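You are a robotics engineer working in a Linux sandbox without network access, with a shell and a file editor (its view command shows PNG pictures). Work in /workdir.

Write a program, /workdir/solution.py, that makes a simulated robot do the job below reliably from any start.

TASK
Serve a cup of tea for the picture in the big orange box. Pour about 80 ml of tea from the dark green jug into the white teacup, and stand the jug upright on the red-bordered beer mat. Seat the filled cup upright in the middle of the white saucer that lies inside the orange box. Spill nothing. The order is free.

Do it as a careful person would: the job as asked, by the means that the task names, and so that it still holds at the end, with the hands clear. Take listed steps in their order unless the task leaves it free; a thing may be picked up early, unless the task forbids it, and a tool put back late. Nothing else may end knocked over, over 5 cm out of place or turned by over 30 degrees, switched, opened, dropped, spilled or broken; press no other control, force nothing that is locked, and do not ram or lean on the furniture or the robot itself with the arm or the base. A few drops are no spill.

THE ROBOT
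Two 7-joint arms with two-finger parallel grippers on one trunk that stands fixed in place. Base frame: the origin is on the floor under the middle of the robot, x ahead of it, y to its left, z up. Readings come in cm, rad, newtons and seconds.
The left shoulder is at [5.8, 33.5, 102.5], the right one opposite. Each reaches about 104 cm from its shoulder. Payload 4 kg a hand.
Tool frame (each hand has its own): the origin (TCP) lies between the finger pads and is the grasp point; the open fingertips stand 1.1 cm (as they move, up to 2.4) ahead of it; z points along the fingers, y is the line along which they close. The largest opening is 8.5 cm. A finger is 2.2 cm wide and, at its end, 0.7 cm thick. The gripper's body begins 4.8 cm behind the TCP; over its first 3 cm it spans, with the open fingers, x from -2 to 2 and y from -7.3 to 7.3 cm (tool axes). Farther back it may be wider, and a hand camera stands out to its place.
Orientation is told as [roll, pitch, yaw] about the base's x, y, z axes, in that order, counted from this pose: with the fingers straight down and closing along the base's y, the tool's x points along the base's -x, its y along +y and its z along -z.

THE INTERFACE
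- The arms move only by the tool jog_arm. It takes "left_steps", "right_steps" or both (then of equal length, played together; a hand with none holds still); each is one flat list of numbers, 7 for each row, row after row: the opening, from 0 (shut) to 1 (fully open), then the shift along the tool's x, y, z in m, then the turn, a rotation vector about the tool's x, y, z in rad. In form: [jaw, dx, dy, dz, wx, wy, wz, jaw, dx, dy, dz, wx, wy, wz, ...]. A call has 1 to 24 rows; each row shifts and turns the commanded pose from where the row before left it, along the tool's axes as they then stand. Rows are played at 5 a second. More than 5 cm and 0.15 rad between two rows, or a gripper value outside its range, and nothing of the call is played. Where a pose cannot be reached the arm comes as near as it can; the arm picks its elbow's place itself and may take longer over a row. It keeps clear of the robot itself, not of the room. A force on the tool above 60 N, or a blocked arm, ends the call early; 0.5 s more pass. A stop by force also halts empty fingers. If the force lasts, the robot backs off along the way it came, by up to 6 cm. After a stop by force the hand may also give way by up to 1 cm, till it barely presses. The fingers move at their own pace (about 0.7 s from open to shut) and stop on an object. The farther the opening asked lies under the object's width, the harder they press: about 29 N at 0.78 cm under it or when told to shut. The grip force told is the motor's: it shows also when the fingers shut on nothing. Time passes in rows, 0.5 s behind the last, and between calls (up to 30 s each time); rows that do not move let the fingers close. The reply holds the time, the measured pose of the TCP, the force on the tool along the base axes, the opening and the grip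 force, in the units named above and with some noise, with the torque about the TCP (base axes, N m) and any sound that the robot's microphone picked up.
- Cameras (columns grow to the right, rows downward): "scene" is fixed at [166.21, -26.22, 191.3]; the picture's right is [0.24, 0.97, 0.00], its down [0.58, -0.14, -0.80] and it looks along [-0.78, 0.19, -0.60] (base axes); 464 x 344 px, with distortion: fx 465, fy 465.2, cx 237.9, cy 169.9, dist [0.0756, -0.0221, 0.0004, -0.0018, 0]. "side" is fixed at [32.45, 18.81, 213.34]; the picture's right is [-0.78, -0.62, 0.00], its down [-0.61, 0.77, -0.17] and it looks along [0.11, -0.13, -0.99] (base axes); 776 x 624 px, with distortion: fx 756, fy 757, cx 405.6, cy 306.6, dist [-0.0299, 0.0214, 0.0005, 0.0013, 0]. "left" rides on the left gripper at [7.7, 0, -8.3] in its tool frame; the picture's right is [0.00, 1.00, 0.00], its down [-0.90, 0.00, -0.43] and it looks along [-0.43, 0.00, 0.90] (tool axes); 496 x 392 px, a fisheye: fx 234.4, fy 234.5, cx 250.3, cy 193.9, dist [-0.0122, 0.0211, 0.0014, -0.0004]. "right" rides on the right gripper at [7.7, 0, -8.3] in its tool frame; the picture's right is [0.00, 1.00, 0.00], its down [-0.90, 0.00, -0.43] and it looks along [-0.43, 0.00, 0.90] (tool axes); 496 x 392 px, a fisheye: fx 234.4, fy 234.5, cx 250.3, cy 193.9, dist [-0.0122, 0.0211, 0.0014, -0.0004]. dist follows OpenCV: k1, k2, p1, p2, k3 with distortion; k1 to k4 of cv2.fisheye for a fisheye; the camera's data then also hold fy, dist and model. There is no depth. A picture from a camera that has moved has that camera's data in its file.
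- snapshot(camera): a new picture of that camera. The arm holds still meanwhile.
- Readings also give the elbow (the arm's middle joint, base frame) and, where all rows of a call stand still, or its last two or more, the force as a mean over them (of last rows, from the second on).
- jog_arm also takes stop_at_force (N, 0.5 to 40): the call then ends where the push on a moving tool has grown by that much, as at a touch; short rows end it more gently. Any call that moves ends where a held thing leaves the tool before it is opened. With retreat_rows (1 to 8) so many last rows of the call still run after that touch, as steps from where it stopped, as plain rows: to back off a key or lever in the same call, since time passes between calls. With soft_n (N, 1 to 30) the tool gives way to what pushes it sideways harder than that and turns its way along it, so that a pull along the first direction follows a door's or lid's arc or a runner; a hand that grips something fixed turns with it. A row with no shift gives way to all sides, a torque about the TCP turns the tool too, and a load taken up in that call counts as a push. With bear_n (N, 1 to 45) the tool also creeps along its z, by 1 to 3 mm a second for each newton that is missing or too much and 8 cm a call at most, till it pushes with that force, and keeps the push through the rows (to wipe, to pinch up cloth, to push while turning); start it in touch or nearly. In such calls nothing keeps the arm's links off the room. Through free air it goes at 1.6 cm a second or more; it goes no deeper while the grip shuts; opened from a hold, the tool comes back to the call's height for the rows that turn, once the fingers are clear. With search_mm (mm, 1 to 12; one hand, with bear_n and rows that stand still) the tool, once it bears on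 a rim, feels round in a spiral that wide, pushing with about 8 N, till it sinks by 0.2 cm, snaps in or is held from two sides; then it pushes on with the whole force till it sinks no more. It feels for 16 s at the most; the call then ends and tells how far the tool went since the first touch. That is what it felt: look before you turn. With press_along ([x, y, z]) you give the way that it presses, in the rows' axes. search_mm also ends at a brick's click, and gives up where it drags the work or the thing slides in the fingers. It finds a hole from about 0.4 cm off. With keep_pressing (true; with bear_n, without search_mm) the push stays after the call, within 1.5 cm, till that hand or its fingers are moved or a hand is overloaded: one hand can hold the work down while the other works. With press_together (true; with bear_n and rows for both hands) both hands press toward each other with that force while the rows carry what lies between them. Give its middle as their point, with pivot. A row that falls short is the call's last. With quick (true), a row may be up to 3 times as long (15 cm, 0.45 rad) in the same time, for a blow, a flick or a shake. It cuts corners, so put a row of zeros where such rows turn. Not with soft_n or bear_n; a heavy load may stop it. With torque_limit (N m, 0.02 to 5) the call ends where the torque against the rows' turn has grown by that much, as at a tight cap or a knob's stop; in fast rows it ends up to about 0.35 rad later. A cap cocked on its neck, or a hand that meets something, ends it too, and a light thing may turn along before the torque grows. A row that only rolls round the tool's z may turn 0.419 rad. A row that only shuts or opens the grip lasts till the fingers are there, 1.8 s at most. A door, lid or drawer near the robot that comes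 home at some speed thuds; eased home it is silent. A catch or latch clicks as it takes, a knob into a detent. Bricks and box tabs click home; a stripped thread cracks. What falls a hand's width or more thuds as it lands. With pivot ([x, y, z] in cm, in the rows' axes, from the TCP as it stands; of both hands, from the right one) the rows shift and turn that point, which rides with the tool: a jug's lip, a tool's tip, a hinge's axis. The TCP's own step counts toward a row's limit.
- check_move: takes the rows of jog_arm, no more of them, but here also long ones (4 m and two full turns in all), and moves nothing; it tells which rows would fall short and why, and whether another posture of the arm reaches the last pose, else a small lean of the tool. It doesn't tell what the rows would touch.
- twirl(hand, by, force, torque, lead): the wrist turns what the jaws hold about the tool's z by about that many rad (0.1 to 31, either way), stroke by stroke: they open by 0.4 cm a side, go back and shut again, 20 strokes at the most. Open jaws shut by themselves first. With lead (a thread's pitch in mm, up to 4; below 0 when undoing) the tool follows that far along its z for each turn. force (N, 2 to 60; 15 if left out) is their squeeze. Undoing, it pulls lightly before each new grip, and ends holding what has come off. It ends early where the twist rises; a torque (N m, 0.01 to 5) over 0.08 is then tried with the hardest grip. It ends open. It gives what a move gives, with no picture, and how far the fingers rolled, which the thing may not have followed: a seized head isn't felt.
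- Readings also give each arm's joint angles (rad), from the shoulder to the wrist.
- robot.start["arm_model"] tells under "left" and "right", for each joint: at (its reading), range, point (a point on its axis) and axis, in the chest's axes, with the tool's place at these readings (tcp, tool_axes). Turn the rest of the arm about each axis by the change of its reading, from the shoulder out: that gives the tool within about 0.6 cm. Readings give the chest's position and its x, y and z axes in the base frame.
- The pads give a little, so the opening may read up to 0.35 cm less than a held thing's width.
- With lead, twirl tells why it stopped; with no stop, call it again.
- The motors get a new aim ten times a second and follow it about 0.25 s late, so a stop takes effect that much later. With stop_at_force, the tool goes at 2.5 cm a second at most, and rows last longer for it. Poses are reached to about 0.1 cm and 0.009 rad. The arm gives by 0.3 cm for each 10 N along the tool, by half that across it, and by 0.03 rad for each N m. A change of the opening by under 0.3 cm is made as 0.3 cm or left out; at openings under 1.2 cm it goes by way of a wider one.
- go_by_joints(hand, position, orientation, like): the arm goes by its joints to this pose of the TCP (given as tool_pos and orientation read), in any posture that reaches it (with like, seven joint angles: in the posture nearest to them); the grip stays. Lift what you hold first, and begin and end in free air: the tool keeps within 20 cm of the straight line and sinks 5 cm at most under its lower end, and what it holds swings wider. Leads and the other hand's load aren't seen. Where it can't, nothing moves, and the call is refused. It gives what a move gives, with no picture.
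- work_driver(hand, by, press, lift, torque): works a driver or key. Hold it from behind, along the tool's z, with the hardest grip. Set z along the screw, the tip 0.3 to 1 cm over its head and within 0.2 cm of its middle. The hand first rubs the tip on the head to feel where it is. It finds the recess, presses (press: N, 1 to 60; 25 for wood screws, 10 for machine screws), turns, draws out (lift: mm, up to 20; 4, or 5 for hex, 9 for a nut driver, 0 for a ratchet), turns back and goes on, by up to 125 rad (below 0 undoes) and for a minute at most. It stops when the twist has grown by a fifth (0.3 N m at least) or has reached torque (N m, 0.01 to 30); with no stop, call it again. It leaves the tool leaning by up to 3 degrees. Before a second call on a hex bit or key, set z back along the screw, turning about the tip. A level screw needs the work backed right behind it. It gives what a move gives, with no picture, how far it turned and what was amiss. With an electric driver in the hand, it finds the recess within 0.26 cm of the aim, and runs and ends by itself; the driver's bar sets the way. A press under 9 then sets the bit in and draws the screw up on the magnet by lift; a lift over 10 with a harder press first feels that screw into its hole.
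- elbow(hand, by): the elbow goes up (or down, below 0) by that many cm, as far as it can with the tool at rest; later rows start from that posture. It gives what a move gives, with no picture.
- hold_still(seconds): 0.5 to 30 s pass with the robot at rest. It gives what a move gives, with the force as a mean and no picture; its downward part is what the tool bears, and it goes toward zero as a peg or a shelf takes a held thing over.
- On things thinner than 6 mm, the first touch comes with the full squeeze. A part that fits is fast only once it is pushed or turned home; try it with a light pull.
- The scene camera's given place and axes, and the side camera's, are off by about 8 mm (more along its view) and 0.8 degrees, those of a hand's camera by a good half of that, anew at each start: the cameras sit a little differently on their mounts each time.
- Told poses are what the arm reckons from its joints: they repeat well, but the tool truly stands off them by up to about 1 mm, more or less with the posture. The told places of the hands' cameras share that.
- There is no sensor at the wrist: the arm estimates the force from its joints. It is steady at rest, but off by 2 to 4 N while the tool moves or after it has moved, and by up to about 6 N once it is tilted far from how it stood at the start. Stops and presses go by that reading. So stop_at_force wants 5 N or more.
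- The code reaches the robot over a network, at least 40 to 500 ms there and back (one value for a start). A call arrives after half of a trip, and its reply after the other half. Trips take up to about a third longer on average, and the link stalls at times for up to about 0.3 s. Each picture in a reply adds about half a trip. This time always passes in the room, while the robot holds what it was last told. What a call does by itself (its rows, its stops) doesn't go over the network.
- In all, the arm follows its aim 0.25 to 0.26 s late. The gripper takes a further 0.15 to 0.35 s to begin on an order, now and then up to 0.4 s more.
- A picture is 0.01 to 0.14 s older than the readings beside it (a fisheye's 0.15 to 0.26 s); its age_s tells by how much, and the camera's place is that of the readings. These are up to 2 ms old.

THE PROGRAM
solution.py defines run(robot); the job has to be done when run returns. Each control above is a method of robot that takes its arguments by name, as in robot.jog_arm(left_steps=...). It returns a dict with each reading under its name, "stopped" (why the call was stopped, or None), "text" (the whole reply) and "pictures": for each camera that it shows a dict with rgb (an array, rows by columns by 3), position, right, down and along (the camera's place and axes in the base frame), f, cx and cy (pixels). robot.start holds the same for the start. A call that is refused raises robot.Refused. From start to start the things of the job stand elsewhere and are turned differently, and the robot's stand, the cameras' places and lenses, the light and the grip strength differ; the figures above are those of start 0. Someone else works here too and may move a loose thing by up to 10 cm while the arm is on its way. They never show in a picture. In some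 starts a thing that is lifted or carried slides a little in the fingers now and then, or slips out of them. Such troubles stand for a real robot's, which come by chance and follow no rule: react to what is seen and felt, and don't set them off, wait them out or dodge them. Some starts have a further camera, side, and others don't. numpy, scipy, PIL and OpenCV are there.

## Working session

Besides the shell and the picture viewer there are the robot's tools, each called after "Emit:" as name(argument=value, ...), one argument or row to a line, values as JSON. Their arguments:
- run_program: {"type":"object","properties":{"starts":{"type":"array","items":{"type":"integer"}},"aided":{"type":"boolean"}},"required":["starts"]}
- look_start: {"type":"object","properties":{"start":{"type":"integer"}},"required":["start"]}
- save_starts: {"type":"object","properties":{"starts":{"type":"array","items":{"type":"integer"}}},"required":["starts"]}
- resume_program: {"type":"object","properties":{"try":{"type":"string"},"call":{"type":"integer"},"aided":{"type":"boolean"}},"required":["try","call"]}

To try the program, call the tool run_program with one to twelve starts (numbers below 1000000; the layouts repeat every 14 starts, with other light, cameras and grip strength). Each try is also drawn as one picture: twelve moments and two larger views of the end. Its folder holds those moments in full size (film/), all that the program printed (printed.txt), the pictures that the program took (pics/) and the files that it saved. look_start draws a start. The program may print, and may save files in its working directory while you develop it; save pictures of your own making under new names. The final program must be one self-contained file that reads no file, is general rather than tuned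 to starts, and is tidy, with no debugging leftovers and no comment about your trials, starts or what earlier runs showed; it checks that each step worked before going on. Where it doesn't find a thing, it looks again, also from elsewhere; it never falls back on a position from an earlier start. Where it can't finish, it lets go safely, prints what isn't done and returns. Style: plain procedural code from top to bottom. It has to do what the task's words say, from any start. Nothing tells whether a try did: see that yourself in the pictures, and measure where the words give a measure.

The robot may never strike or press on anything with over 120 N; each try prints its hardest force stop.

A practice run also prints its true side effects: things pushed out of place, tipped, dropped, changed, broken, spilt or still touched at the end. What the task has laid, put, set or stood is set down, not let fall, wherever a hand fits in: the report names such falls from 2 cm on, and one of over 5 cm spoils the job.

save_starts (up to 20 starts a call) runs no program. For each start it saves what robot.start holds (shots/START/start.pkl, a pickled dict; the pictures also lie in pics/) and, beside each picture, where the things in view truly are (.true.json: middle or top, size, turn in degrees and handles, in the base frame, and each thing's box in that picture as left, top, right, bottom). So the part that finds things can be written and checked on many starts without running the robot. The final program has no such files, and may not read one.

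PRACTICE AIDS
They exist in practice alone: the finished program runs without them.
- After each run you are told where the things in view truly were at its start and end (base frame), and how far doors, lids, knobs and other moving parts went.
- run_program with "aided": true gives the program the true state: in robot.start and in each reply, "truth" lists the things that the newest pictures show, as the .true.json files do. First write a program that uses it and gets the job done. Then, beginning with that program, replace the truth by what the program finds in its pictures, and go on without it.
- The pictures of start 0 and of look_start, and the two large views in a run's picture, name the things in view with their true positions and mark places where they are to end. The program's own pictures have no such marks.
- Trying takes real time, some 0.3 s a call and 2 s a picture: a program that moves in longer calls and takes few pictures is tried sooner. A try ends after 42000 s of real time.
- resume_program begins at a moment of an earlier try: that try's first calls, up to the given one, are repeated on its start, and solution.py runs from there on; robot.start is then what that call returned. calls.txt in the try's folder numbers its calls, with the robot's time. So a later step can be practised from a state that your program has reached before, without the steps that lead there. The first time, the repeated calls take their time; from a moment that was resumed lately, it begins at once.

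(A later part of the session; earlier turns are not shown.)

```bash
cd /workdir; ls; wc -l src/*.py *.py
```

```text
devlib.py
devrun.py
e1.py
e2.py
e3.py
e4.py
e5.py
g1.py
g2.py
kin.py
lib0.py
mont.py
my
p1.py
pics
runs
shots
show.py
solution.py
src
start0
truth.py
  111 src/a_head.py
  152 src/b_arm.py
  246 src/c_plan.py
   79 src/d_move.py
   18 devlib.py
   25 devrun.py
   23 e1.py
   27 e2.py
   47 e3.py
   25 e4.py
   25 e5.py
   20 g1.py
   18 g2.py
   32 kin.py
   84 lib0.py
   15 mont.py
   13 p1.py
    5 show.py
  638 solution.py
    7 truth.py
 1610 total
```

```bash
cd /workdir; cat src/a_head.py src/b_arm.py
```

```text
"""Pour 80 ml of tea, stand the jug on the beer mat and seat the cup on the saucer in the box.

Lengths are in cm and angles in rad, in the robot's base frame. A pose is a 4 x 4 matrix.
A thing's own frame has its origin under the middle of its foot and its x axis toward its handle.
"""
import itertools

import cv2
import numpy as np
from scipy.optimize import least_squares
from scipy.sparse.csgraph import dijkstra
from scipy.spatial.transform import Rotation

WANTED_ML = 80.0

# The counter and the box. The box's frame: origin on the counter under the middle of the
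# opening that faces the robot, x into the box, y to the left.
COUNTER_Z = 94.0
BOX_DEPTH, BOX_HALF, BOX_WALL = 45.0, 28.5, 1.2
BOX_UNDERSIDE, BOX_FLOOR, BOX_TOP = 5.0, 6.4, 44.9

# The things. Profiles give the radius at heights over the foot.
CUP_HEIGHT, CUP_RADIUS = 6.2, 4.05
CUP_INSIDE = ([0.35, 0.5, 0.9, 6.2], [2.9, 3.3, 3.55, 3.7])
JUG_HEIGHT, JUG_RADIUS = 8.6, 3.65
JUG_INSIDE = ([0.4, 1.0, 2.0, 3.0, 4.0, 5.3, 7.0, 7.6, 8.6], [2.8, 3.25, 3.3, 3.25, 3.12, 2.9, 2.67, 2.65, 2.75])
JUG_LIP = np.array([-3.8, 0.0, 8.55])
MAT_SIDE, MAT_HEIGHT = 9.4, 0.2
SAUCER_RADIUS, SAUCER_HEIGHT, SAUCER_WELL = 7.4, 2.4, 0.8

HANDS = ("left", "right")
FINGERS_DOWN = np.diag([-1.0, 1.0, -1.0, 1.0])
CARRY_HEIGHT = 1.5


class Trouble(Exception):
    """A step did not work; the job goes on from a new look if it can."""


# ---------------------------------------------------------------- poses

def shift(x=0.0, y=0.0, z=0.0):
    x, y, z = np.broadcast_arrays(x, y, z)
    pose = np.tile(np.eye(4), x.shape + (1, 1))
    pose[..., 0, 3], pose[..., 1, 3], pose[..., 2, 3] = x, y, z
    return pose


def spin(axis, angle):
    """Turn about the x, y or z axis (0, 1 or 2)."""
    pose = np.tile(np.eye(4), np.shape(angle) + (1, 1))
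    i, j = (axis + 1) % 3, (axis + 2) % 3
    pose[..., i, i] = pose[..., j, j] = np.cos(angle)
    pose[..., j, i], pose[..., i, j] = np.sin(angle), -np.sin(angle)
    return pose


def upright(x, y, z, yaw):
    return shift(x, y, z) @ spin(2, yaw)


def small_motion(six):
    """Pose from a shift and a rotation vector."""
    pose = shift(*six[:3])
    pose[:3, :3] = Rotation.from_rotvec(six[3:]).as_matrix()
    return pose


def apply(pose, points):
    return points @ np.swapaxes(pose[..., :3, :3], -1, -2) + pose[..., None, :3, 3]


def rotation_vector(turn):
    axis = np.stack([turn[..., 2, 1] - turn[..., 1, 2], turn[..., 0, 2] - turn[..., 2, 0],
                     turn[..., 1, 0] - turn[..., 0, 1]], -1) / 2
    sine = np.linalg.norm(axis, axis=-1, keepdims=True)
    cosine = (turn[..., 0, 0] + turn[..., 1, 1] + turn[..., 2, 2] - 1)[..., None] / 2
    return axis * np.arctan2(sine, cosine) / np.maximum(sine, 1e-12)


def yaw_of(pose):
    return np.arctan2(pose[..., 1, 0], pose[..., 0, 0])


def tilt_of(pose):
    return np.arccos(np.clip(pose[..., 2, 2], -1, 1))


def wrap(angle):
    return (angle + np.pi) % (2 * np.pi) - np.pi


def apart(a, b):
    """Level distance between two poses."""
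    return np.linalg.norm(a[..., :2, 3] - b[..., :2, 3], axis=-1)


def leaning_hand(heading, lean):
    """Tool axes with the fingers leaning from straight down toward heading, the camera on top."""
    return spin(2, heading) @ spin(1, -lean) @ spin(2, np.pi) @ FINGERS_DOWN


def between(a, b, step=1.5, turn=0.06):
    """Poses on the straight way from a (left out) to b."""
    vector = Rotation.from_matrix(a[:3, :3].T @ b[:3, :3]).as_rotvec()
    way = b[:3, 3] - a[:3, 3]
    count = int(max(1, np.ceil(np.linalg.norm(way) / step), np.ceil(np.linalg.norm(vector) / turn)))
    return np.array([shift(*way * k) @ a @ small_motion([0, 0, 0, *vector * k])
                     for k in np.arange(1, count + 1) / count])


# ---------------------------------------------------------------- the arms and the room

# Balls (x, y, z, radius) that cover the hand in its tool frame, and the things in theirs.
HAND_BALLS = np.array(
    [(0, 0, -7.3, 2.6), (0, 0, -10.5, 4.2), (0, 0, -15, 4.4), (0, 0, -20, 4.4), (0, 0, -25.5, 4.6),
     (8.3, 0, -9.6, 2.5), (5.6, 2.6, -16, 3.2), (5.6, -2.6, -16, 3.2)]
    + [(0, side * y, z, r) for side in (1, -1)
       for y, z, r in ((4.6, 0.3, 1.3), (4.9, -1.7, 1.4), (5.5, -3.8, 1.9), (5.2, -6.8, 2.4))])
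BALLS = {
    "jug": np.array([(0, 0, 2.6, 3.9), (0, 0, 5.0, 3.6), (0, 0, 7.2, 3.4), (-3.0, 0, 8.2, 1.0), (4.8, 0, 6.5, 2.0)]),
    "cup": np.array([(0, 0, 1.6, 4.3), (0, 0, 4.6, 4.4), (5.5, 0, 3.6, 2.1)]),
}
# Balls along the arm: from which joint to which, how far between them, radius.
ARM_BALLS = np.array([(1, 3, 0.0, 6.8), (1, 3, 0.2, 6.4), (1, 3, 0.4, 6.0), (1, 3, 0.6, 6.2), (1, 3, 0.8, 6.6),
                      (1, 3, 1.0, 7.0), (3, 5, 0.25, 5.6), (3, 5, 0.5, 4.8), (3, 5, 0.75, 5.0), (3, 5, 1.0, 5.8)])
# The trunk's post and head, in the chest's frame.
TRUNK_BALLS = np.array([(-8, 0, z, 5.0) for z in range(-10, 42, 8)] + [(-7, y, 46, 8.0) for y in (-4, 4)])


def read_arm(start, hand):
    model = start["arm_model"][hand]
    chest = shift(*start["chest position"])
    chest[:3, :3] = np.transpose(start["chest axes"])
    points = apply(chest, np.array(model["point"]))
    axes = np.array(model["axis"]) @ chest[:3, :3].T
    axes /= np.linalg.norm(axes, axis=1, keepdims=True)
    twists = np.zeros((7, 4, 4))
    for twist, axis, point in zip(twists, axes, points):
        twist[:3, :3] = np.cross(np.eye(3), axis)
        twist[:3, 3] = np.cross(point, axis)
    tool = shift(*model["tcp"])
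    tool[:3, :3] = Rotation.from_matrix(np.transpose(model["tool_axes"])).as_matrix()
    low, high = np.transpose(model["range"])
    low[3] = 0.2  # a straight elbow is no place to work from
    return {"at": np.array(model["at"]), "low": low, "high": high, "points": points, "axes": axes,
            "twists": twists, "tool": chest @ tool,
            "trunk": np.c_[apply(chest, TRUNK_BALLS[:, :3]), TRUNK_BALLS[:, 3]]}


def forward(arm, joints):
    """Tool poses, and the joints' points and axes, for rows of joint angles."""
    frame = np.tile(np.eye(4), (len(joints), 1, 1))
    points, axes = np.empty((2, len(joints), 7, 3))
    for i, twist in enumerate(arm["twists"]):
        points[:, i] = frame[:, :3, :3] @ arm["points"][i] + frame[:, :3, 3]
        axes[:, i] = frame[:, :3, :3] @ arm["axes"][i]
        angle = (joints[:, i] - arm["at"][i])[:, None, None]
        frame = frame @ (np.eye(4) + np.sin(angle) * twist + (1 - np.cos(angle)) * (twist @ twist))
    return frame @ arm["tool"], points, axes


def joint_step(arm, joints, goal, damping=1e-4):
    """The least change of the joints toward the goal poses, which is how the arm itself moves."""
    tool, points, axes = forward(arm, joints)
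    error = np.c_[(goal[..., :3, 3] - tool[:, :3, 3]) / 100,
                  rotation_vector(goal[..., :3, :3] @ np.swapaxes(tool[:, :3, :3], 1, 2))]
    rates = np.concatenate([np.cross(axes, tool[:, None, :3, 3] - points) / 100, axes], 2)
    normal = np.swapaxes(rates, 1, 2) @ rates + damping * np.eye(6)
    return (rates @ np.linalg.solve(normal, error[..., None]))[..., 0]


def miss(tool, goal):
    turn = rotation_vector(goal[..., :3, :3] @ np.swapaxes(tool[..., :3, :3], -1, -2))
    return np.linalg.norm(goal[..., :3, 3] - tool[..., :3, 3], axis=-1) + 20 * np.linalg.norm(turn, axis=-1)


def postures(arm, goals, now, tries=12):
    """Postures that reach the goal poses: the goals' numbers and the joint angles."""
    which = np.repeat(np.arange(len(goals)), tries)
    offset = goals[which, :2, 3] - arm["points"][1, :2]
    joints = np.random.default_rng(0).normal([0, 0.3, 0, 1.4, 0, 1.2, 0], [0.4, 0.3, 0.7, 0.3, 0.8, 0.6, 1.8],
                                             (len(which), 7))
    joints[:, 0] += np.arctan2(offset[:, 1], offset[:, 0]) * np.sign(arm["axes"][0, 2])
    joints[::tries] = now
    for damping in [1e-2] * 14 + [1e-4] * 10:
        joints = joints + np.clip(joint_step(arm, joints, goals[which], damping), -0.5, 0.5)
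        joints = np.clip(wrap(joints), arm["low"] + 0.08, arm["high"] - 0.08)
    good = miss(forward(arm, joints)[0], goals[which]) < 0.1
    return which[good], joints[good]


def link_centres(points):
    first, last = ARM_BALLS[:, 0].astype(int), ARM_BALLS[:, 1].astype(int)
    return points[:, first] + (points[:, last] - points[:, first]) * ARM_BALLS[:, 2, None]


def gap_to_balls(balls, centres):
    square = (centres ** 2).sum(-1)[..., None] - 2 * centres @ balls[:, :3].T + (balls[:, :3] ** 2).sum(-1)
    return (np.sqrt(np.maximum(square, 0)) - balls[:, 3]).min(-1)


def gap_to_box(box, centres, walls_only=False):
    x, y, z = np.moveaxis(apply(np.linalg.inv(box), centres), -1, 0)
    y, z = np.abs(y), BOX_TOP / 2 if walls_only else z
    outside = np.hypot(np.maximum(y - BOX_HALF, 0), np.maximum(z - BOX_TOP, 0))
    inside = np.minimum(BOX_HALF - BOX_WALL - y, np.minimum(BOX_TOP - BOX_WALL - z, z - BOX_FLOOR + 1.5))
    return np.hypot(np.maximum(np.maximum(outside, inside), 0), np.maximum(np.maximum(-x, x - BOX_DEPTH), 0))


def gap_to_thing(name, pose, centres):
    radius, height, handle = {"jug": (JUG_RADIUS + 0.2, JUG_HEIGHT, 6.7), "cup": (CUP_RADIUS, CUP_HEIGHT, 7.4),
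                              "saucer": (SAUCER_RADIUS, SAUCER_HEIGHT, 1.0)}[name]
    x, y, z = np.moveaxis(apply(np.linalg.inv(pose), centres), -1, 0)
    level = np.minimum(np.hypot(x, y) - radius, np.hypot(x - np.clip(x, 0, handle - 0.5), y) - 0.5)
    return np.hypot(np.maximum(level, 0), np.maximum(z - height, 0))


def rest_of_robot(world, hand):
    """Balls that cover the trunk, and the other arm unless that is going to make way."""
    other = HANDS[1 - HANDS.index(hand)]
    tool, points, _ = forward(world["arms"][other], world["joints"][other][None])
    links = np.c_[link_centres(points)[0], ARM_BALLS[:, 3]]
    if world.get("other_makes_way"):
        return np.r_[world["arms"][hand]["trunk"], links[:3]]
    return np.r_[world["arms"][hand]["trunk"], links, np.c_[apply(tool[0], HAND_BALLS[:, :3]), HAND_BALLS[:, 3]]]


def hand_room(world, tool, touching=None, held=None):
    """Spare room (good above 0) round the hand, and round the thing `touching` if it is held at those poses."""
    centres, radii = apply(tool, HAND_BALLS[:, :3]), HAND_BALLS[:, 3]
    room = np.minimum(gap_to_box(world["box"], centres) - radii - 2.0, 4 * (centres[..., 2] - radii - COUNTER_Z - 0.6))
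    others = [name for name in ("jug", "cup", "saucer") if name != touching and name in world]
    for name in others:
        room = np.minimum(room, 4 * (gap_to_thing(name, world[name], centres) - radii - 0.7))
    room = room.min(-1)
    if held is not None:
        centres, radii = apply(held, BALLS[touching][:, :3]), BALLS[touching][:, 3]
        room = np.minimum(room, 3 * (gap_to_box(world["box"], centres, True) - radii - 1.5).min(-1))
        for name in set(others) - {"saucer"}:
            gap = (gap_to_thing(name, world[name], centres) - radii).min(-1)
            room = np.minimum(room, np.where(tilt_of(held) > 0.1, 20 * gap, 5 * (gap - 0.8)))
    return room


def arm_room(world, hand, joints):
    """Spare room (good above 0) round the arm's links and in its joints' ranges; also the tool poses."""
    arm = world["arms"][hand]
    tool, points, _ = forward(arm, joints)
    links, radii = link_centres(points)[:, 1:], ARM_BALLS[1:, 3]
    room = np.minimum(gap_to_box(world["box"], links) - 2.5, links[..., 2] - COUNTER_Z - 4)
    for name in ("jug", "cup"):
        if name in world:
            room = np.minimum(room, gap_to_thing(name, world[name], links[:, 5:]).min(1, keepdims=True) - 2)
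    fingers = apply(tool, HAND_BALLS[:, :3])
    robot = rest_of_robot(world, hand)
    room = (np.minimum(room, gap_to_balls(robot, links) - 4) - radii).min(1)
    room = np.minimum(room, (gap_to_balls(robot, fingers) - HAND_BALLS[:, 3] - 4).min(1))
    for own in (points[:, 0], points[:, 1], (points[:, 1] + points[:, 2]) / 2, points[:, 2]):
        room = np.minimum(room, (np.linalg.norm(fingers - own[:, None], axis=2) - HAND_BALLS[:, 3] - 9).min(1))
    return np.minimum(room, 20 * (np.minimum(joints - arm["low"], arm["high"] - joints).min(1) - 0.04)), tool
```

```bash
cd /workdir; cat src/c_plan.py
```

```text
# ---------------------------------------------------------------- planning
# A station of a carried thing is (x, y, z, yaw, tip): where its foot would stand if it were not
# tipped, and how far it is tipped about the jug's lip. Plans are a dict of arrays, a row for each.

STAND_OFF = 10.0
PLENTY = 4.0
# The lip while pouring: at each tip, how far it is short of the cup's middle and over its rim.
POUR_TIP = np.radians([0, 15, 30, 50, 70, 100])
POUR_SHORT = [5.6, 3.6, 2.0, 1.6, 1.5, 1.5]
POUR_OVER = [3.85, 4.3, 4.0, 2.9, 2.2, 2.0]


def station_of(pose):
    return np.array([*pose[:3, 3], yaw_of(pose), 0.0])


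def pose_at(station):
    x, y, z, yaw, tip = np.moveaxis(station, -1, 0)
    return upright(x, y, z, yaw) @ shift(*JUG_LIP) @ spin(1, -tip) @ shift(*-JUG_LIP)


def stations(x, y, z, yaw, tip=0.0):
    return np.stack(np.broadcast_arrays(x, y, z, yaw, tip), -1)


def pour_station(cup, yaw, tip):
    back = np.interp(tip, POUR_TIP, POUR_SHORT) - JUG_LIP[0]
    height = cup[2, 3] + CUP_HEIGHT + np.interp(tip, POUR_TIP, POUR_OVER) - JUG_LIP[2]
    return stations(cup[0, 3] + back * np.cos(yaw), cup[1, 3] + back * np.sin(yaw), height, yaw, tip)


def grasps(name, use):
    """Tool poses in the thing's frame, and what each costs. The fingers keep off handle and spout."""
    if name == "cup":
        leans = (48, 58) if use == "serve" else (15, 32, 48, 58)
        choices = [(heading, lean, 3.9, 0.3 + 0.008 * lean, 0.0) for lean in leans for heading in range(-180, 180, 15)
                   if abs(heading) <= 75 or abs(heading) >= 135]
    else:
        choices = [(180 + off, lean, 7.0, 0.02 * lean - 0.3, abs(off) / 40 + abs(lean - 36) / 20)
                   for lean in (26, 33, 40) for off in (-30, -15, 0, 15, 30)]
        if use != "pour":
            choices += [(180 + off, 10, 7.0, 0.0, 0.5) for off in (-30, 0, 30)]
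            choices += [(off, lean, 6.6 - lean / 40, 0.4, 0.5) for lean in (10, 30, 50, 65) for off in range(-45, 46, 15)]
    heading, lean, height, back, cost = np.transpose(choices)
    return shift(z=height) @ leaning_hand(np.radians(heading), np.radians(lean)) @ shift(z=-back), cost


def rows_of(plans, rows):
    return {key: value[rows] for key, value in plans.items()}


def merit(plans):
    return plans["room"] - plans["cost"]


def best_of(plans, count):
    """The best plans, but no more than a few of those that differ only in the arm's posture."""
    plans = rows_of(plans, np.argsort(-merit(plans)))
    kind = np.c_[plans["grasp"][:, :3, 2], plans["way"][:, -1]].round(2)
    seen, rank = {}, []
    for key in map(tuple, kind):
        seen[key] = seen.get(key, 0) + 1
        rank.append(seen[key])
    return rows_of(plans, np.argsort(np.array(rank) * 1.0 - merit(plans))[:count])


def follow(world, hand, plans, tools, touching, held=False):
    """Move each plan's arm through its row of tool poses; keep the plans that have room all the way."""
    things = tools @ np.linalg.inv(plans["grasp"])[:, None] if held else None
    plans = dict(plans, room=np.minimum(plans["room"], hand_room(world, tools, touching, things).min(1)),
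                 row=np.arange(len(tools)))
    for step in range(tools.shape[1]):
        plans = rows_of(plans, plans["room"] > 0)
        goal, joints = tools[plans["row"], step], plans["joints"]
        for _ in range(2):
            joints = joints + joint_step(world["arms"][hand], joints, goal)
        room, tool = arm_room(world, hand, joints)
        jump = np.abs(joints - plans["joints"]).max(1)
        plans["room"] = np.minimum(np.minimum(plans["room"], room), np.minimum(12 - 20 * jump, 10 - 20 * miss(tool, goal)))
        plans["joints"] = joints
    del plans["row"]
    return rows_of(plans, plans["room"] > 0)


def spread(way, step=3.0, turn=0.16):
    """Stations in small steps along rows of ways, the first station left out."""
    parts = []
    for k in range(way.shape[1] - 1):
        leg = way[:, k + 1] - way[:, k]
        size = np.maximum(np.linalg.norm(leg[:, :3], axis=1) / step, np.abs(leg[:, 3:]).max(1) / turn)
        count = int(np.ceil(size.max(initial=1)))
        parts.append(way[:, k, None] + leg[:, None] * (np.arange(1, count + 1) / count)[:, None])
    return np.concatenate(parts, 1)


def carry_on(world, hand, name, plans, way):
    """Lengthen each plan by its row of further stations."""
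    tools = pose_at(spread(np.concatenate([plans["way"][:, -1:], way], 1))) @ plans["grasp"][:, None]
    return follow(world, hand, dict(plans, way=np.concatenate([plans["way"], way], 1)), tools, name, True)


def carry_low(world, hand, name, plans, goal):
    """Lengthen each plan by a level way to its goal station, round whatever stands between."""
    here = plans["way"][:, -1]
    across = (goal - here)[:, [1, 0]] * [1, -1]
    across /= np.linalg.norm(across, axis=1, keepdims=True) + 1e-6
    best, via = np.full(len(here), -np.inf), (here + goal) / 2
    for aside in (0, 6, -6, 12, -12, 19, -19):
        rows = np.flatnonzero(best < PLENTY - abs(aside) / 6)
        trial = (here + goal)[rows] / 2 + np.pad(aside * across[rows], ((0, 0), (0, 3)))
        things = pose_at(spread(np.stack([here[rows], trial, goal[rows]], 1), 4.0, 0.4))
        room = hand_room(world, things @ plans["grasp"][rows, None], name, things).min(1)
        off_counter = np.maximum(-apply(np.linalg.inv(world["box"]), trial[:, :3])[:, 0], 0)
        score = np.minimum(room, PLENTY) - abs(aside) / 6 - off_counter / 3 - 100 * (room < 0)
        via[rows[score > best[rows]]] = trial[score > best[rows]]
        best[rows] = np.maximum(best[rows], score)
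    length = np.linalg.norm((via - here)[:, :2], axis=1) + np.linalg.norm((goal - via)[:, :2], axis=1)
    plans = dict(plans, cost=plans["cost"] + length / 60 + np.abs(goal - here)[:, 3] / 4)
    return carry_on(world, hand, name, rows_of(plans, best > -50), np.stack([via, goal], 1)[best > -50])


def with_turns(plans, step=0.3):
    """Each plan once for every yaw that the thing may be turned to, and those yaws."""
    turns = np.arange(-12, 13) * step
    plans = rows_of(plans, np.repeat(np.arange(len(plans["room"])), len(turns)))
    return plans, plans["way"][:, -1, 3] + np.resize(turns, len(plans["room"]))


def backing_off(tools, distance=STAND_OFF):
    return tools[:, None] @ shift(z=-np.linspace(0, distance, 5)[1:])


def plan_pick(world, hand, name, use):
    """Ways to take the thing and lift it a little; "first" is the posture at the stand-off."""
    choices, cost = grasps(name, use)
    tools = world[name] @ choices
    which, joints = postures(world["arms"][hand], tools, world["joints"][hand])
    plans = {"grasp": choices[which], "cost": cost[which], "joints": joints, "taking": joints,
             "room": np.full(len(which), PLENTY), "way": np.tile(station_of(world[name]), (len(which), 1, 1))}
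    plans = follow(world, hand, plans, backing_off(tools[which]), name)
    plans["first"], plans["joints"] = plans["joints"], plans.pop("taking")
    plans["cost"] = plans["cost"] + np.abs(plans["first"] - world["joints"][hand]).max(1) / 8
    return carry_on(world, hand, name, plans, plans["way"] + [0, 0, CARRY_HEIGHT, 0, 0])


def plan_from_hand(world, hand, name, grasp):
    """The one plan that begins with the thing as it is held now."""
    here = station_of(world["tool"][hand] @ np.linalg.inv(grasp))
    return {"grasp": grasp[None], "cost": np.zeros(1), "joints": world["joints"][hand][None],
            "room": np.full(1, PLENTY), "way": here[None, None]}


def plan_pour(world, hand, plans, tip):
    """Go on to the cup, tip the jug that far over it, and right it again."""
    plans, yaw = with_turns(plans)
    plans = best_of(carry_low(world, hand, "jug", plans, pour_station(world["cup"], yaw, 0.0)), 400)
    tips = np.r_[POUR_TIP[1:][POUR_TIP[1:] < tip], tip]
    plans["righted"] = plans["joints"]
    plans = carry_on(world, hand, "jug", plans, pour_station(world["cup"], plans["way"][:, -1, 3, None], tips))
    plans["joints"], plans["way"] = plans.pop("righted"), plans["way"][:, :-len(tips)]
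    return plans


def plan_release(world, hand, name, plans, z):
    """Go on down to that height, let go and back off."""
    down = plans["way"][:, -1:].copy()
    down[..., 2] = z
    plans = carry_on(world, hand, name, plans, down)
    return follow(world, hand, plans, backing_off(pose_at(plans["way"][:, -1]) @ plans["grasp"]), name)


def plan_put(world, hand, name, plans, place):
    """Go on to a place (x, y, z) on the counter and stand the thing there, turned any way."""
    plans, yaw = with_turns(plans)
    plans = carry_low(world, hand, name, plans, stations(place[0], place[1], place[2] + CARRY_HEIGHT, yaw))
    return plan_release(world, hand, name, plans, place[2])


def plan_serve(world, hand, plans):
    """Go on round the box's front edge and seat the cup in the saucer, the hand pointing into the box."""
    box, seat = world["box"], world["saucer"][:3, 3]
    plans, yaw = with_turns(plans, 0.26)
    inward = (np.linalg.inv(box) @ spin(2, yaw) @ plans["grasp"])[:, :2, 2]
    fits = np.abs(np.arctan2(inward[:, 1], inward[:, 0])) < 1.0
    plans, yaw = rows_of(plans, fits), yaw[fits]
    here = apply(np.linalg.inv(box), plans["way"][:, -1, :3])
    high = seat[2] + SAUCER_HEIGHT + CARRY_HEIGHT
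    outside = here[:, 1].max(initial=0) > BOX_HALF
    corners = [(1.0, BOX_HALF + 11), (-7.8, BOX_HALF + 4), (-7.8, BOX_HALF - 5), (-1.0, BOX_HALF - 14)]
    corners = apply(box, np.c_[corners, np.zeros(4)])[:, :2]
    if outside:
        plans = carry_low(world, hand, "cup", plans, stations(*corners[0], COUNTER_Z + CARRY_HEIGHT, yaw))
        plans = carry_on(world, hand, "cup", plans, stations(*corners.T, high, plans["way"][:, -1, 3, None]))
    else:
        plans = carry_on(world, hand, "cup", plans, stations(*plans["way"][:, -1, :2].T, high, yaw)[:, None])
    plans = carry_on(world, hand, "cup", plans, stations(*seat[:2], high, plans["way"][:, -1, 3, None]))
    return plan_release(world, hand, "cup", plans, seat[2] + SAUCER_WELL)


def choose(plans):
    """The best of the plans, or None."""
    return rows_of(plans, np.argmax(merit(plans))) if len(plans["room"]) else None


def joint_route(world, hand, goal):
    """Postures through which the empty hand gets to the goal posture in straight lines of its joints."""
    arm, start = world["arms"][hand], world["joints"][hand]

    def room_at(joints):
        room, tool = arm_room(world, hand, joints)
        return np.minimum(room, hand_room(world, tool) / 2 - 1.0)

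    def is_clear(a, b):
        part = np.linspace(0, 1, int(np.abs(b - a).max() / 0.025) + 2)[:, None]
        joints = a + (b - a) * part
        needed = np.minimum(0.5, np.min([room - 0.3 + 5 * np.abs(joints - end).max(1) for end, room in ends], 0))
        return (room_at(joints) >= needed).all()

    ends = [(end, room_at(end[None])[0]) for end in (start, goal)]
    if is_clear(start, goal):
        return [goal]
    chance = np.random.default_rng(0)
    for count in (300, 1200):
        nodes = start + (goal - start) * chance.uniform(-0.1, 1.1, (count, 1)).clip(0, 1)
        nodes = np.clip(nodes + chance.normal(size=(count, 7)) * chance.uniform(0.1, 0.9, (count, 1)),
                        arm["low"] + 0.15, arm["high"] - 0.15)
        nodes = np.r_[[start, goal], nodes[room_at(nodes) > 1.0][:count // 3]]
        lengths = np.linalg.norm((nodes[:, None] - nodes) * [1.5, 1.5, 1, 1, 0.7, 0.7, 0.5], axis=2) ** 1.2 + 0.3
        clear = set()
        for _ in range(count * 2):
            before = dijkstra(lengths, indices=1, return_predecessors=True)[1]
            route = [0]
            while route[-1] > 1 or len(route) == 1:
                route.append(before[route[-1]])
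            if route[-1] < 0:
                break
            for a, b in zip(route, route[1:]):
                if (a, b) not in clear and not is_clear(nodes[a], nodes[b]):
                    lengths[a, b] = lengths[b, a] = 0
                    break
                clear.add((a, b))
            else:
                return list(nodes[route[1:]])
    return None
```

```bash
cd /workdir; cat src/d_move.py devrun.py devlib.py truth.py mont.py show.py lib0.py
```

```text
# ---------------------------------------------------------------- moving

OPEN, SHUT = 1.0, 0.0


def take_in(world, reply):
    """Note the readings of a reply."""
    for hand in HANDS:
        if hand + "_tool_pos" in reply:
            tool = shift(*reply[hand + "_tool_pos"])
            tool[:3, :3] = Rotation.from_euler("xyz", reply[hand + "_orientation"]).as_matrix()
            world["tool"][hand] = tool @ FINGERS_DOWN
            world["joints"][hand] = np.array(reply[hand + "_joint angles"])
            world["width"][hand] = reply[hand + "_width"]
    return reply


def play(robot, world, hand, poses, **options):
    """Move the tool through the poses, a row for each. Returns why it was stopped, or None."""
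    for first in range(0, len(poses), 24):
        rows, last = [], world["tool"][hand]
        for pose in poses[first:first + 24]:
            step = np.linalg.inv(last) @ pose
            rows += [world["jaw"][hand], *(step[:3, 3] / 100), *rotation_vector(step)]
            last = pose
        reply = take_in(world, robot.jog_arm(**{hand + "_steps": [float(x) for x in rows]}, **options))
        if reply["stopped"]:
            return reply["stopped"]
        if miss(world["tool"][hand], last) > 2.0:
            raise Trouble(f"the {hand} hand fell short of its aim")
    return None


def glide(robot, world, hand, poses, step=1.5, turn=0.06, **options):
    """Move the tool in straight lines through the poses, if the arm has room for that."""
    rows, last = [], world["tool"][hand]
    for pose in poses:
        rows += list(between(last, pose, step, turn))
        last = pose
    stopped = play(robot, world, hand, rows, **options)
    if stopped:
        raise Trouble(f"the {hand} hand was stopped: {stopped}")


def set_jaw(robot, world, hand, opening):
    world["jaw"][hand] = opening
    play(robot, world, hand, [world["tool"][hand]] * 5)


def travel(robot, world, hand, goal):
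    """Bring the empty hand to a posture, by its joints."""
    route = joint_route(world, hand, goal)
    if route is None:
        raise Trouble(f"no clear way for the {hand} arm")
    for end in route:
        begin = world["joints"][hand]
        count = int(np.ceil(np.abs(end - begin).max() / 0.7))
        for k in range(1, count + 1):
            joints = begin + (end - begin) * k / count
            (tool,), (points,), _ = forward(world["arms"][hand], joints[None])
            angles = Rotation.from_matrix((tool @ FINGERS_DOWN)[:3, :3]).as_euler("xyz")
            reply = take_in(world, robot.go_by_joints(hand=hand, position=tool[:3, 3].tolist(),
                                                      orientation=angles.tolist(), like=joints.tolist()))
            if reply["stopped"] or np.linalg.norm(reply[hand + "_elbow"] - points[3]) > 3.5:
                raise Trouble(f"the {hand} arm did not reach its posture")


def park(robot, world, hand):
    """Fold the arm and swing it away from the counter, the trunk and the other arm."""
    arm, now = world["arms"][hand], world["joints"][hand]
    joints = np.array([(swing, -0.2, 0.0, 1.55, 0.0, 1.75, np.clip(now[6], -2.5, 2.5)) for swing in np.linspace(-2.9, 2.9, 59)])
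    room, tool = arm_room(world, hand, joints)
    behind = -apply(np.linalg.inv(world["box"]), tool[:, :3, 3])[:, 0]
    outward = tool[:, 1, 3] * np.sign(arm["points"][0, 1])
    score = behind + 0.8 * outward - 100 * (np.minimum(room, hand_room(world, tool)) < 2)
    if np.abs(joints[score.argmax()] - now)[:6].max() > 0.2:
        travel(robot, world, hand, joints[score.argmax()])


import pickle
np.set_printoptions(precision=2,suppress=True,linewidth=200)
LOG=[];TRUE={}
class Spy:
    def __init__(s,robot): s.r=robot;s.start=robot.start;s.Refused=robot.Refused;s.tag='';s.note('start',{},robot.start)
    def note(s,n,k,r):
        LOG.append((n,s.tag,k,r))
        for t in r.get('truth') or []: TRUE[t['name']]=t
        extra=[l for l in r['text'].split('\n') if not l.startswith(('left_','right_','chest','time','left joints allow','right joints allow'))]
        if n!='snapshot' and (extra or r['stopped']): print('   [%s %s]'%(n,r.get('time_s')),r['stopped'],extra)
    def __getattr__(s,n):
        def f(**k):
            r=getattr(s.r,n)(**k);s.note(n,k,r);return r
        return f
def dump(): pickle.dump(LOG,open('log.pkl','wb'))
def true_things(T):
    w={}
    for n,k,o in (('water jug','jug',1.5),('teacup','cup',1.7),('beer mat','mat',0),('saucer','saucer',0)):
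        if n not in T: continue
        t=T[n];a=np.radians(t['yaw']);w[k]=upright(t['centre'][0]-o*np.cos(a),t['centre'][1]-o*np.sin(a),t['foot_top_z'][0],a)
    if 'viewing box' in T:
        t=T['viewing box'];w['box']=upright(*t['centre'][:2],94,np.radians(t['yaw']+90))@shift(-22.5)
    elif 'saucer' in T:
        t=T['saucer'];w['box']=upright(*t['centre'][:2],94,np.radians(t['yaw']+90))@shift(-11.5)
    return w
import time,pickle,sys
from truth import *
np.set_printoptions(precision=2,suppress=True,linewidth=200)
def true_things(T):
    w={}
    for n,k,o in (('water jug','jug',1.5),('teacup','cup',1.7),('beer mat','mat',0),('saucer','saucer',0)):
        if n not in T: continue
        t=T[n];a=np.radians(t['yaw']);w[k]=upright(t['centre'][0]-o*np.cos(a),t['centre'][1]-o*np.sin(a),t['foot_top_z'][0],a)
    if 'viewing box' in T:
        t=T['viewing box'];w['box']=upright(*t['centre'][:2],94,np.radians(t['yaw']+90))@shift(-22.5)
    elif 'saucer' in T:
        t=T['saucer'];w['box']=upright(*t['centre'][:2],94,np.radians(t['yaw']+90))@shift(-11.5)
    return w
def true_world(s):
    d=start(s);w=true_things(truth(s))
    w['arms']={h:read_arm(d,h) for h in HANDS};w['joints']={h:np.array(d[h+'_joint angles']) for h in HANDS}
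    return w
LAY=[0,1,3,4,5,6,7,8,9,10,11,12,13]
import json,glob,os,pickle,numpy as np
def truth(s):
    T={}
    for f in glob.glob(f'shots/{s}/pics/*.true.json'):
        for th in json.load(open(f))['things']: T[th['name']]=th
    return T
def start(s): return pickle.load(open(f'shots/{s}/start.pkl','rb'))
import sys,cv2,numpy as np
def mont(ims,cols,size=None,labels=None):
    if size is None: size=(max(i.shape[1] for i in ims),max(i.shape[0] for i in ims))
    rows=(len(ims)+cols-1)//cols
    M=np.zeros((rows*size[1],cols*size[0],3),np.uint8)
    for k,i in enumerate(ims):
        s=min(size[0]/i.shape[1],size[1]/i.shape[0])
        j=cv2.resize(i,(int(i.shape[1]*s),int(i.shape[0]*s)),interpolation=cv2.INTER_AREA if s<1 else cv2.INTER_CUBIC).copy()
        if labels: cv2.putText(j,str(labels[k]),(3,16),0,0.55,(0,255,255),2)
        r,c=divmod(k,cols); M[r*size[1]:r*size[1]+j.shape[0],c*size[0]:c*size[0]+j.shape[1]]=j
    return M
if __name__=='__main__':
    out,cols,w,h=sys.argv[1],*map(int,sys.argv[2:5])
    fs=sys.argv[5:]
    cv2.imwrite(out,mont([cv2.imread(f) for f in fs],cols,(w,h),[f[-28:] for f in fs]))
import sys,pickle,cv2,numpy as np
from mont import mont
L=pickle.load(open(sys.argv[1]+'/log.pkl','rb'));cols=int(sys.argv[2]);sel=sys.argv[3:]
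P=[(f'{i} {t}',list(r['pictures'].values())[0]['rgb'][...,::-1]) for i,(n,t,k,r) in enumerate(L) if n=='snapshot' and (not sel or t in sel or str(i) in sel)]
w=min(496,1600//cols);cv2.imwrite('my/a.png',mont([p for _,p in P],cols,(w,w*392//496),[t for t,_ in P]))
import numpy as np, cv2, pickle, json, time
from scipy.spatial.transform import Rotation as Rot
np.set_printoptions(precision=2,suppress=True,linewidth=200)
R0=np.diag([-1.,1,-1])
def rotm(v): return Rot.from_rotvec(v).as_matrix()
def rotv(R): return Rot.from_matrix(R).as_rotvec()
def Rz(a): return rotm([0,0,a])
def Ry(a): return rotm([0,a,0])
S={}
LOG=[]
def note(r,what=''):
    S.update({k:v for k,v in r.items() if k!='pictures'})
    LOG.append((what,{k:v for k,v in r.items()}))
    return r
def pose(h):
    return np.array(S[h+'_tool_pos'],float),Rot.from_euler('xyz',S[h+'_orientation']).as_matrix()@R0
def q(h): return np.array(S[h+'_joint angles'])
def hand(az,tilt):
    "fingers lean by tilt from straight down toward azimuth az; camera on the az side"
    return Rz(az)@Ry(-tilt)@Rz(np.pi)@R0
def rows(p,R,path,jaw):
    out=[]
    for p1,R1 in path:
        out.append([jaw,*(R.T@(p1-p)/100),*rotv(R.T@R1)]);p,R=p1,R1
    return out
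def line(p,R,p1,R1,step=3,turn=0.12):
    w=rotv(R.T@R1);n=int(max(1,np.ceil(np.linalg.norm(p1-p)/step),np.ceil(np.linalg.norm(w)/turn)))
    return [(p+(p1-p)*k/n,R@rotm(w*k/n)) for k in range(1,n+1)]
def move(robot,h,p1,R1,jaw,step=3,turn=0.12,per=24,**kw):
    p,R=pose(h)
    rw=rows(p,R,line(p,R,np.array(p1,float),R1,step,turn),jaw)
    for i in range(0,len(rw),per):
        r=note(robot.jog_arm(**{h+'_steps':[float(x) for row in rw[i:i+per] for x in row]},**kw),'jog '+h)
        if r['stopped']: print('STOP',r['stopped']);break
    p,R=pose(h)
    print('move',h,'err',p-p1,rotv(R1.T@R),'q',q(h),'F',S[h+'_contact_force'],'w',S[h+'_width'],S[h+'_grasp_force'],'t',S['time_s'])
    return r
def snap(robot,c): return note(robot.snapshot(camera=c),'snap '+c)['pictures'][c]
def thing(n):
    for w,r in LOG[::-1]:
        t=r.get('truth')
        if t:
            for th in (t['things'] if isinstance(t,dict) else t):
                if th['name']==n: return th
def dump(): pickle.dump(LOG,open('log.pkl','wb'))
def fk(M,q):
    R=np.eye(3);t=np.zeros(3);P=[];A=[]
    for i in range(7):
        p=np.array(M['point'][i]);a=np.array(M['axis'][i]);a=a/np.linalg.norm(a)
        P.append(R@p+t);A.append(R@a)
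        Q=rotm(a*(q[i]-M['at'][i]))
        t=t+R@(p-Q@p);R=R@Q
    return R@M['tcp']+t+[0,0,102.48],R@np.array(M['tool_axes']).T,np.array(P)+[0,0,102.48],np.array(A)
def goj(robot,h,p,R,like=None):
    kw={} if like is None else dict(like=[float(x) for x in like])
    t=S['time_s']
    try:
        r=note(robot.go_by_joints(hand=h,position=[float(x) for x in p],orientation=[float(x) for x in Rot.from_matrix(R@R0.T).as_euler('xyz')],**kw),'goj '+h)
    except robot.Refused as e:
        print('REFUSED',e);return None
    pp,RR=pose(h)
    print('goj',h,'err',pp-p,rotv(R.T@RR),'q',q(h),'dt',S['time_s']-t,r['stopped'],[l for l in r['text'].split('\n') if not l.startswith(('left_','right_','chest','time'))])
    return r
def axis_of(n):
    t=thing(n);a=np.radians(t['yaw']);d=np.array([np.cos(a),np.sin(a),0])
    c=np.array(t['centre'])-d*{'water jug':1.55,'teacup':1.7}[n];c[2]=t['foot_top_z'][0]
    return c,a
def aim(target,az,tilt,dist):
    "pose whose camera looks at target from dist"
    R=hand(az,tilt);al=R@np.array([-0.431,0,0.902])
    return np.array(target)-dist*al-R@np.array([7.7,0,-8.3]),R
def project(pic,X):
    X=np.asarray(X,float)-pic['position']
    x,y,z=X@pic['right'],X@pic['down'],X@pic['along'];k=pic['dist']
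    if pic['model']=='fisheye':
        r=np.hypot(x,y)+1e-12;t=np.arctan2(r,z);t2=t*t
        s=t*(1+t2*(k[0]+t2*(k[1]+t2*(k[2]+t2*k[3]))))/r;u,v=x*s,y*s
    else:
        x,y=x/z,y/z;r2=x*x+y*y;s=1+r2*(k[0]+r2*(k[1]+r2*k[4]))
        u=x*s+2*k[2]*x*y+k[3]*(r2+2*x*x);v=y*s+k[2]*(r2+2*y*y)+2*k[3]*x*y
    return np.stack([u*pic['f']+pic['cx'],v*pic['fy']+pic['cy']],-1)
def sample(pic,X,img=None):
    uv=project(pic,X).astype(np.float32)
    return cv2.remap(pic['rgb'] if img is None else img,uv[...,0],uv[...,1],cv2.INTER_CUBIC)
```

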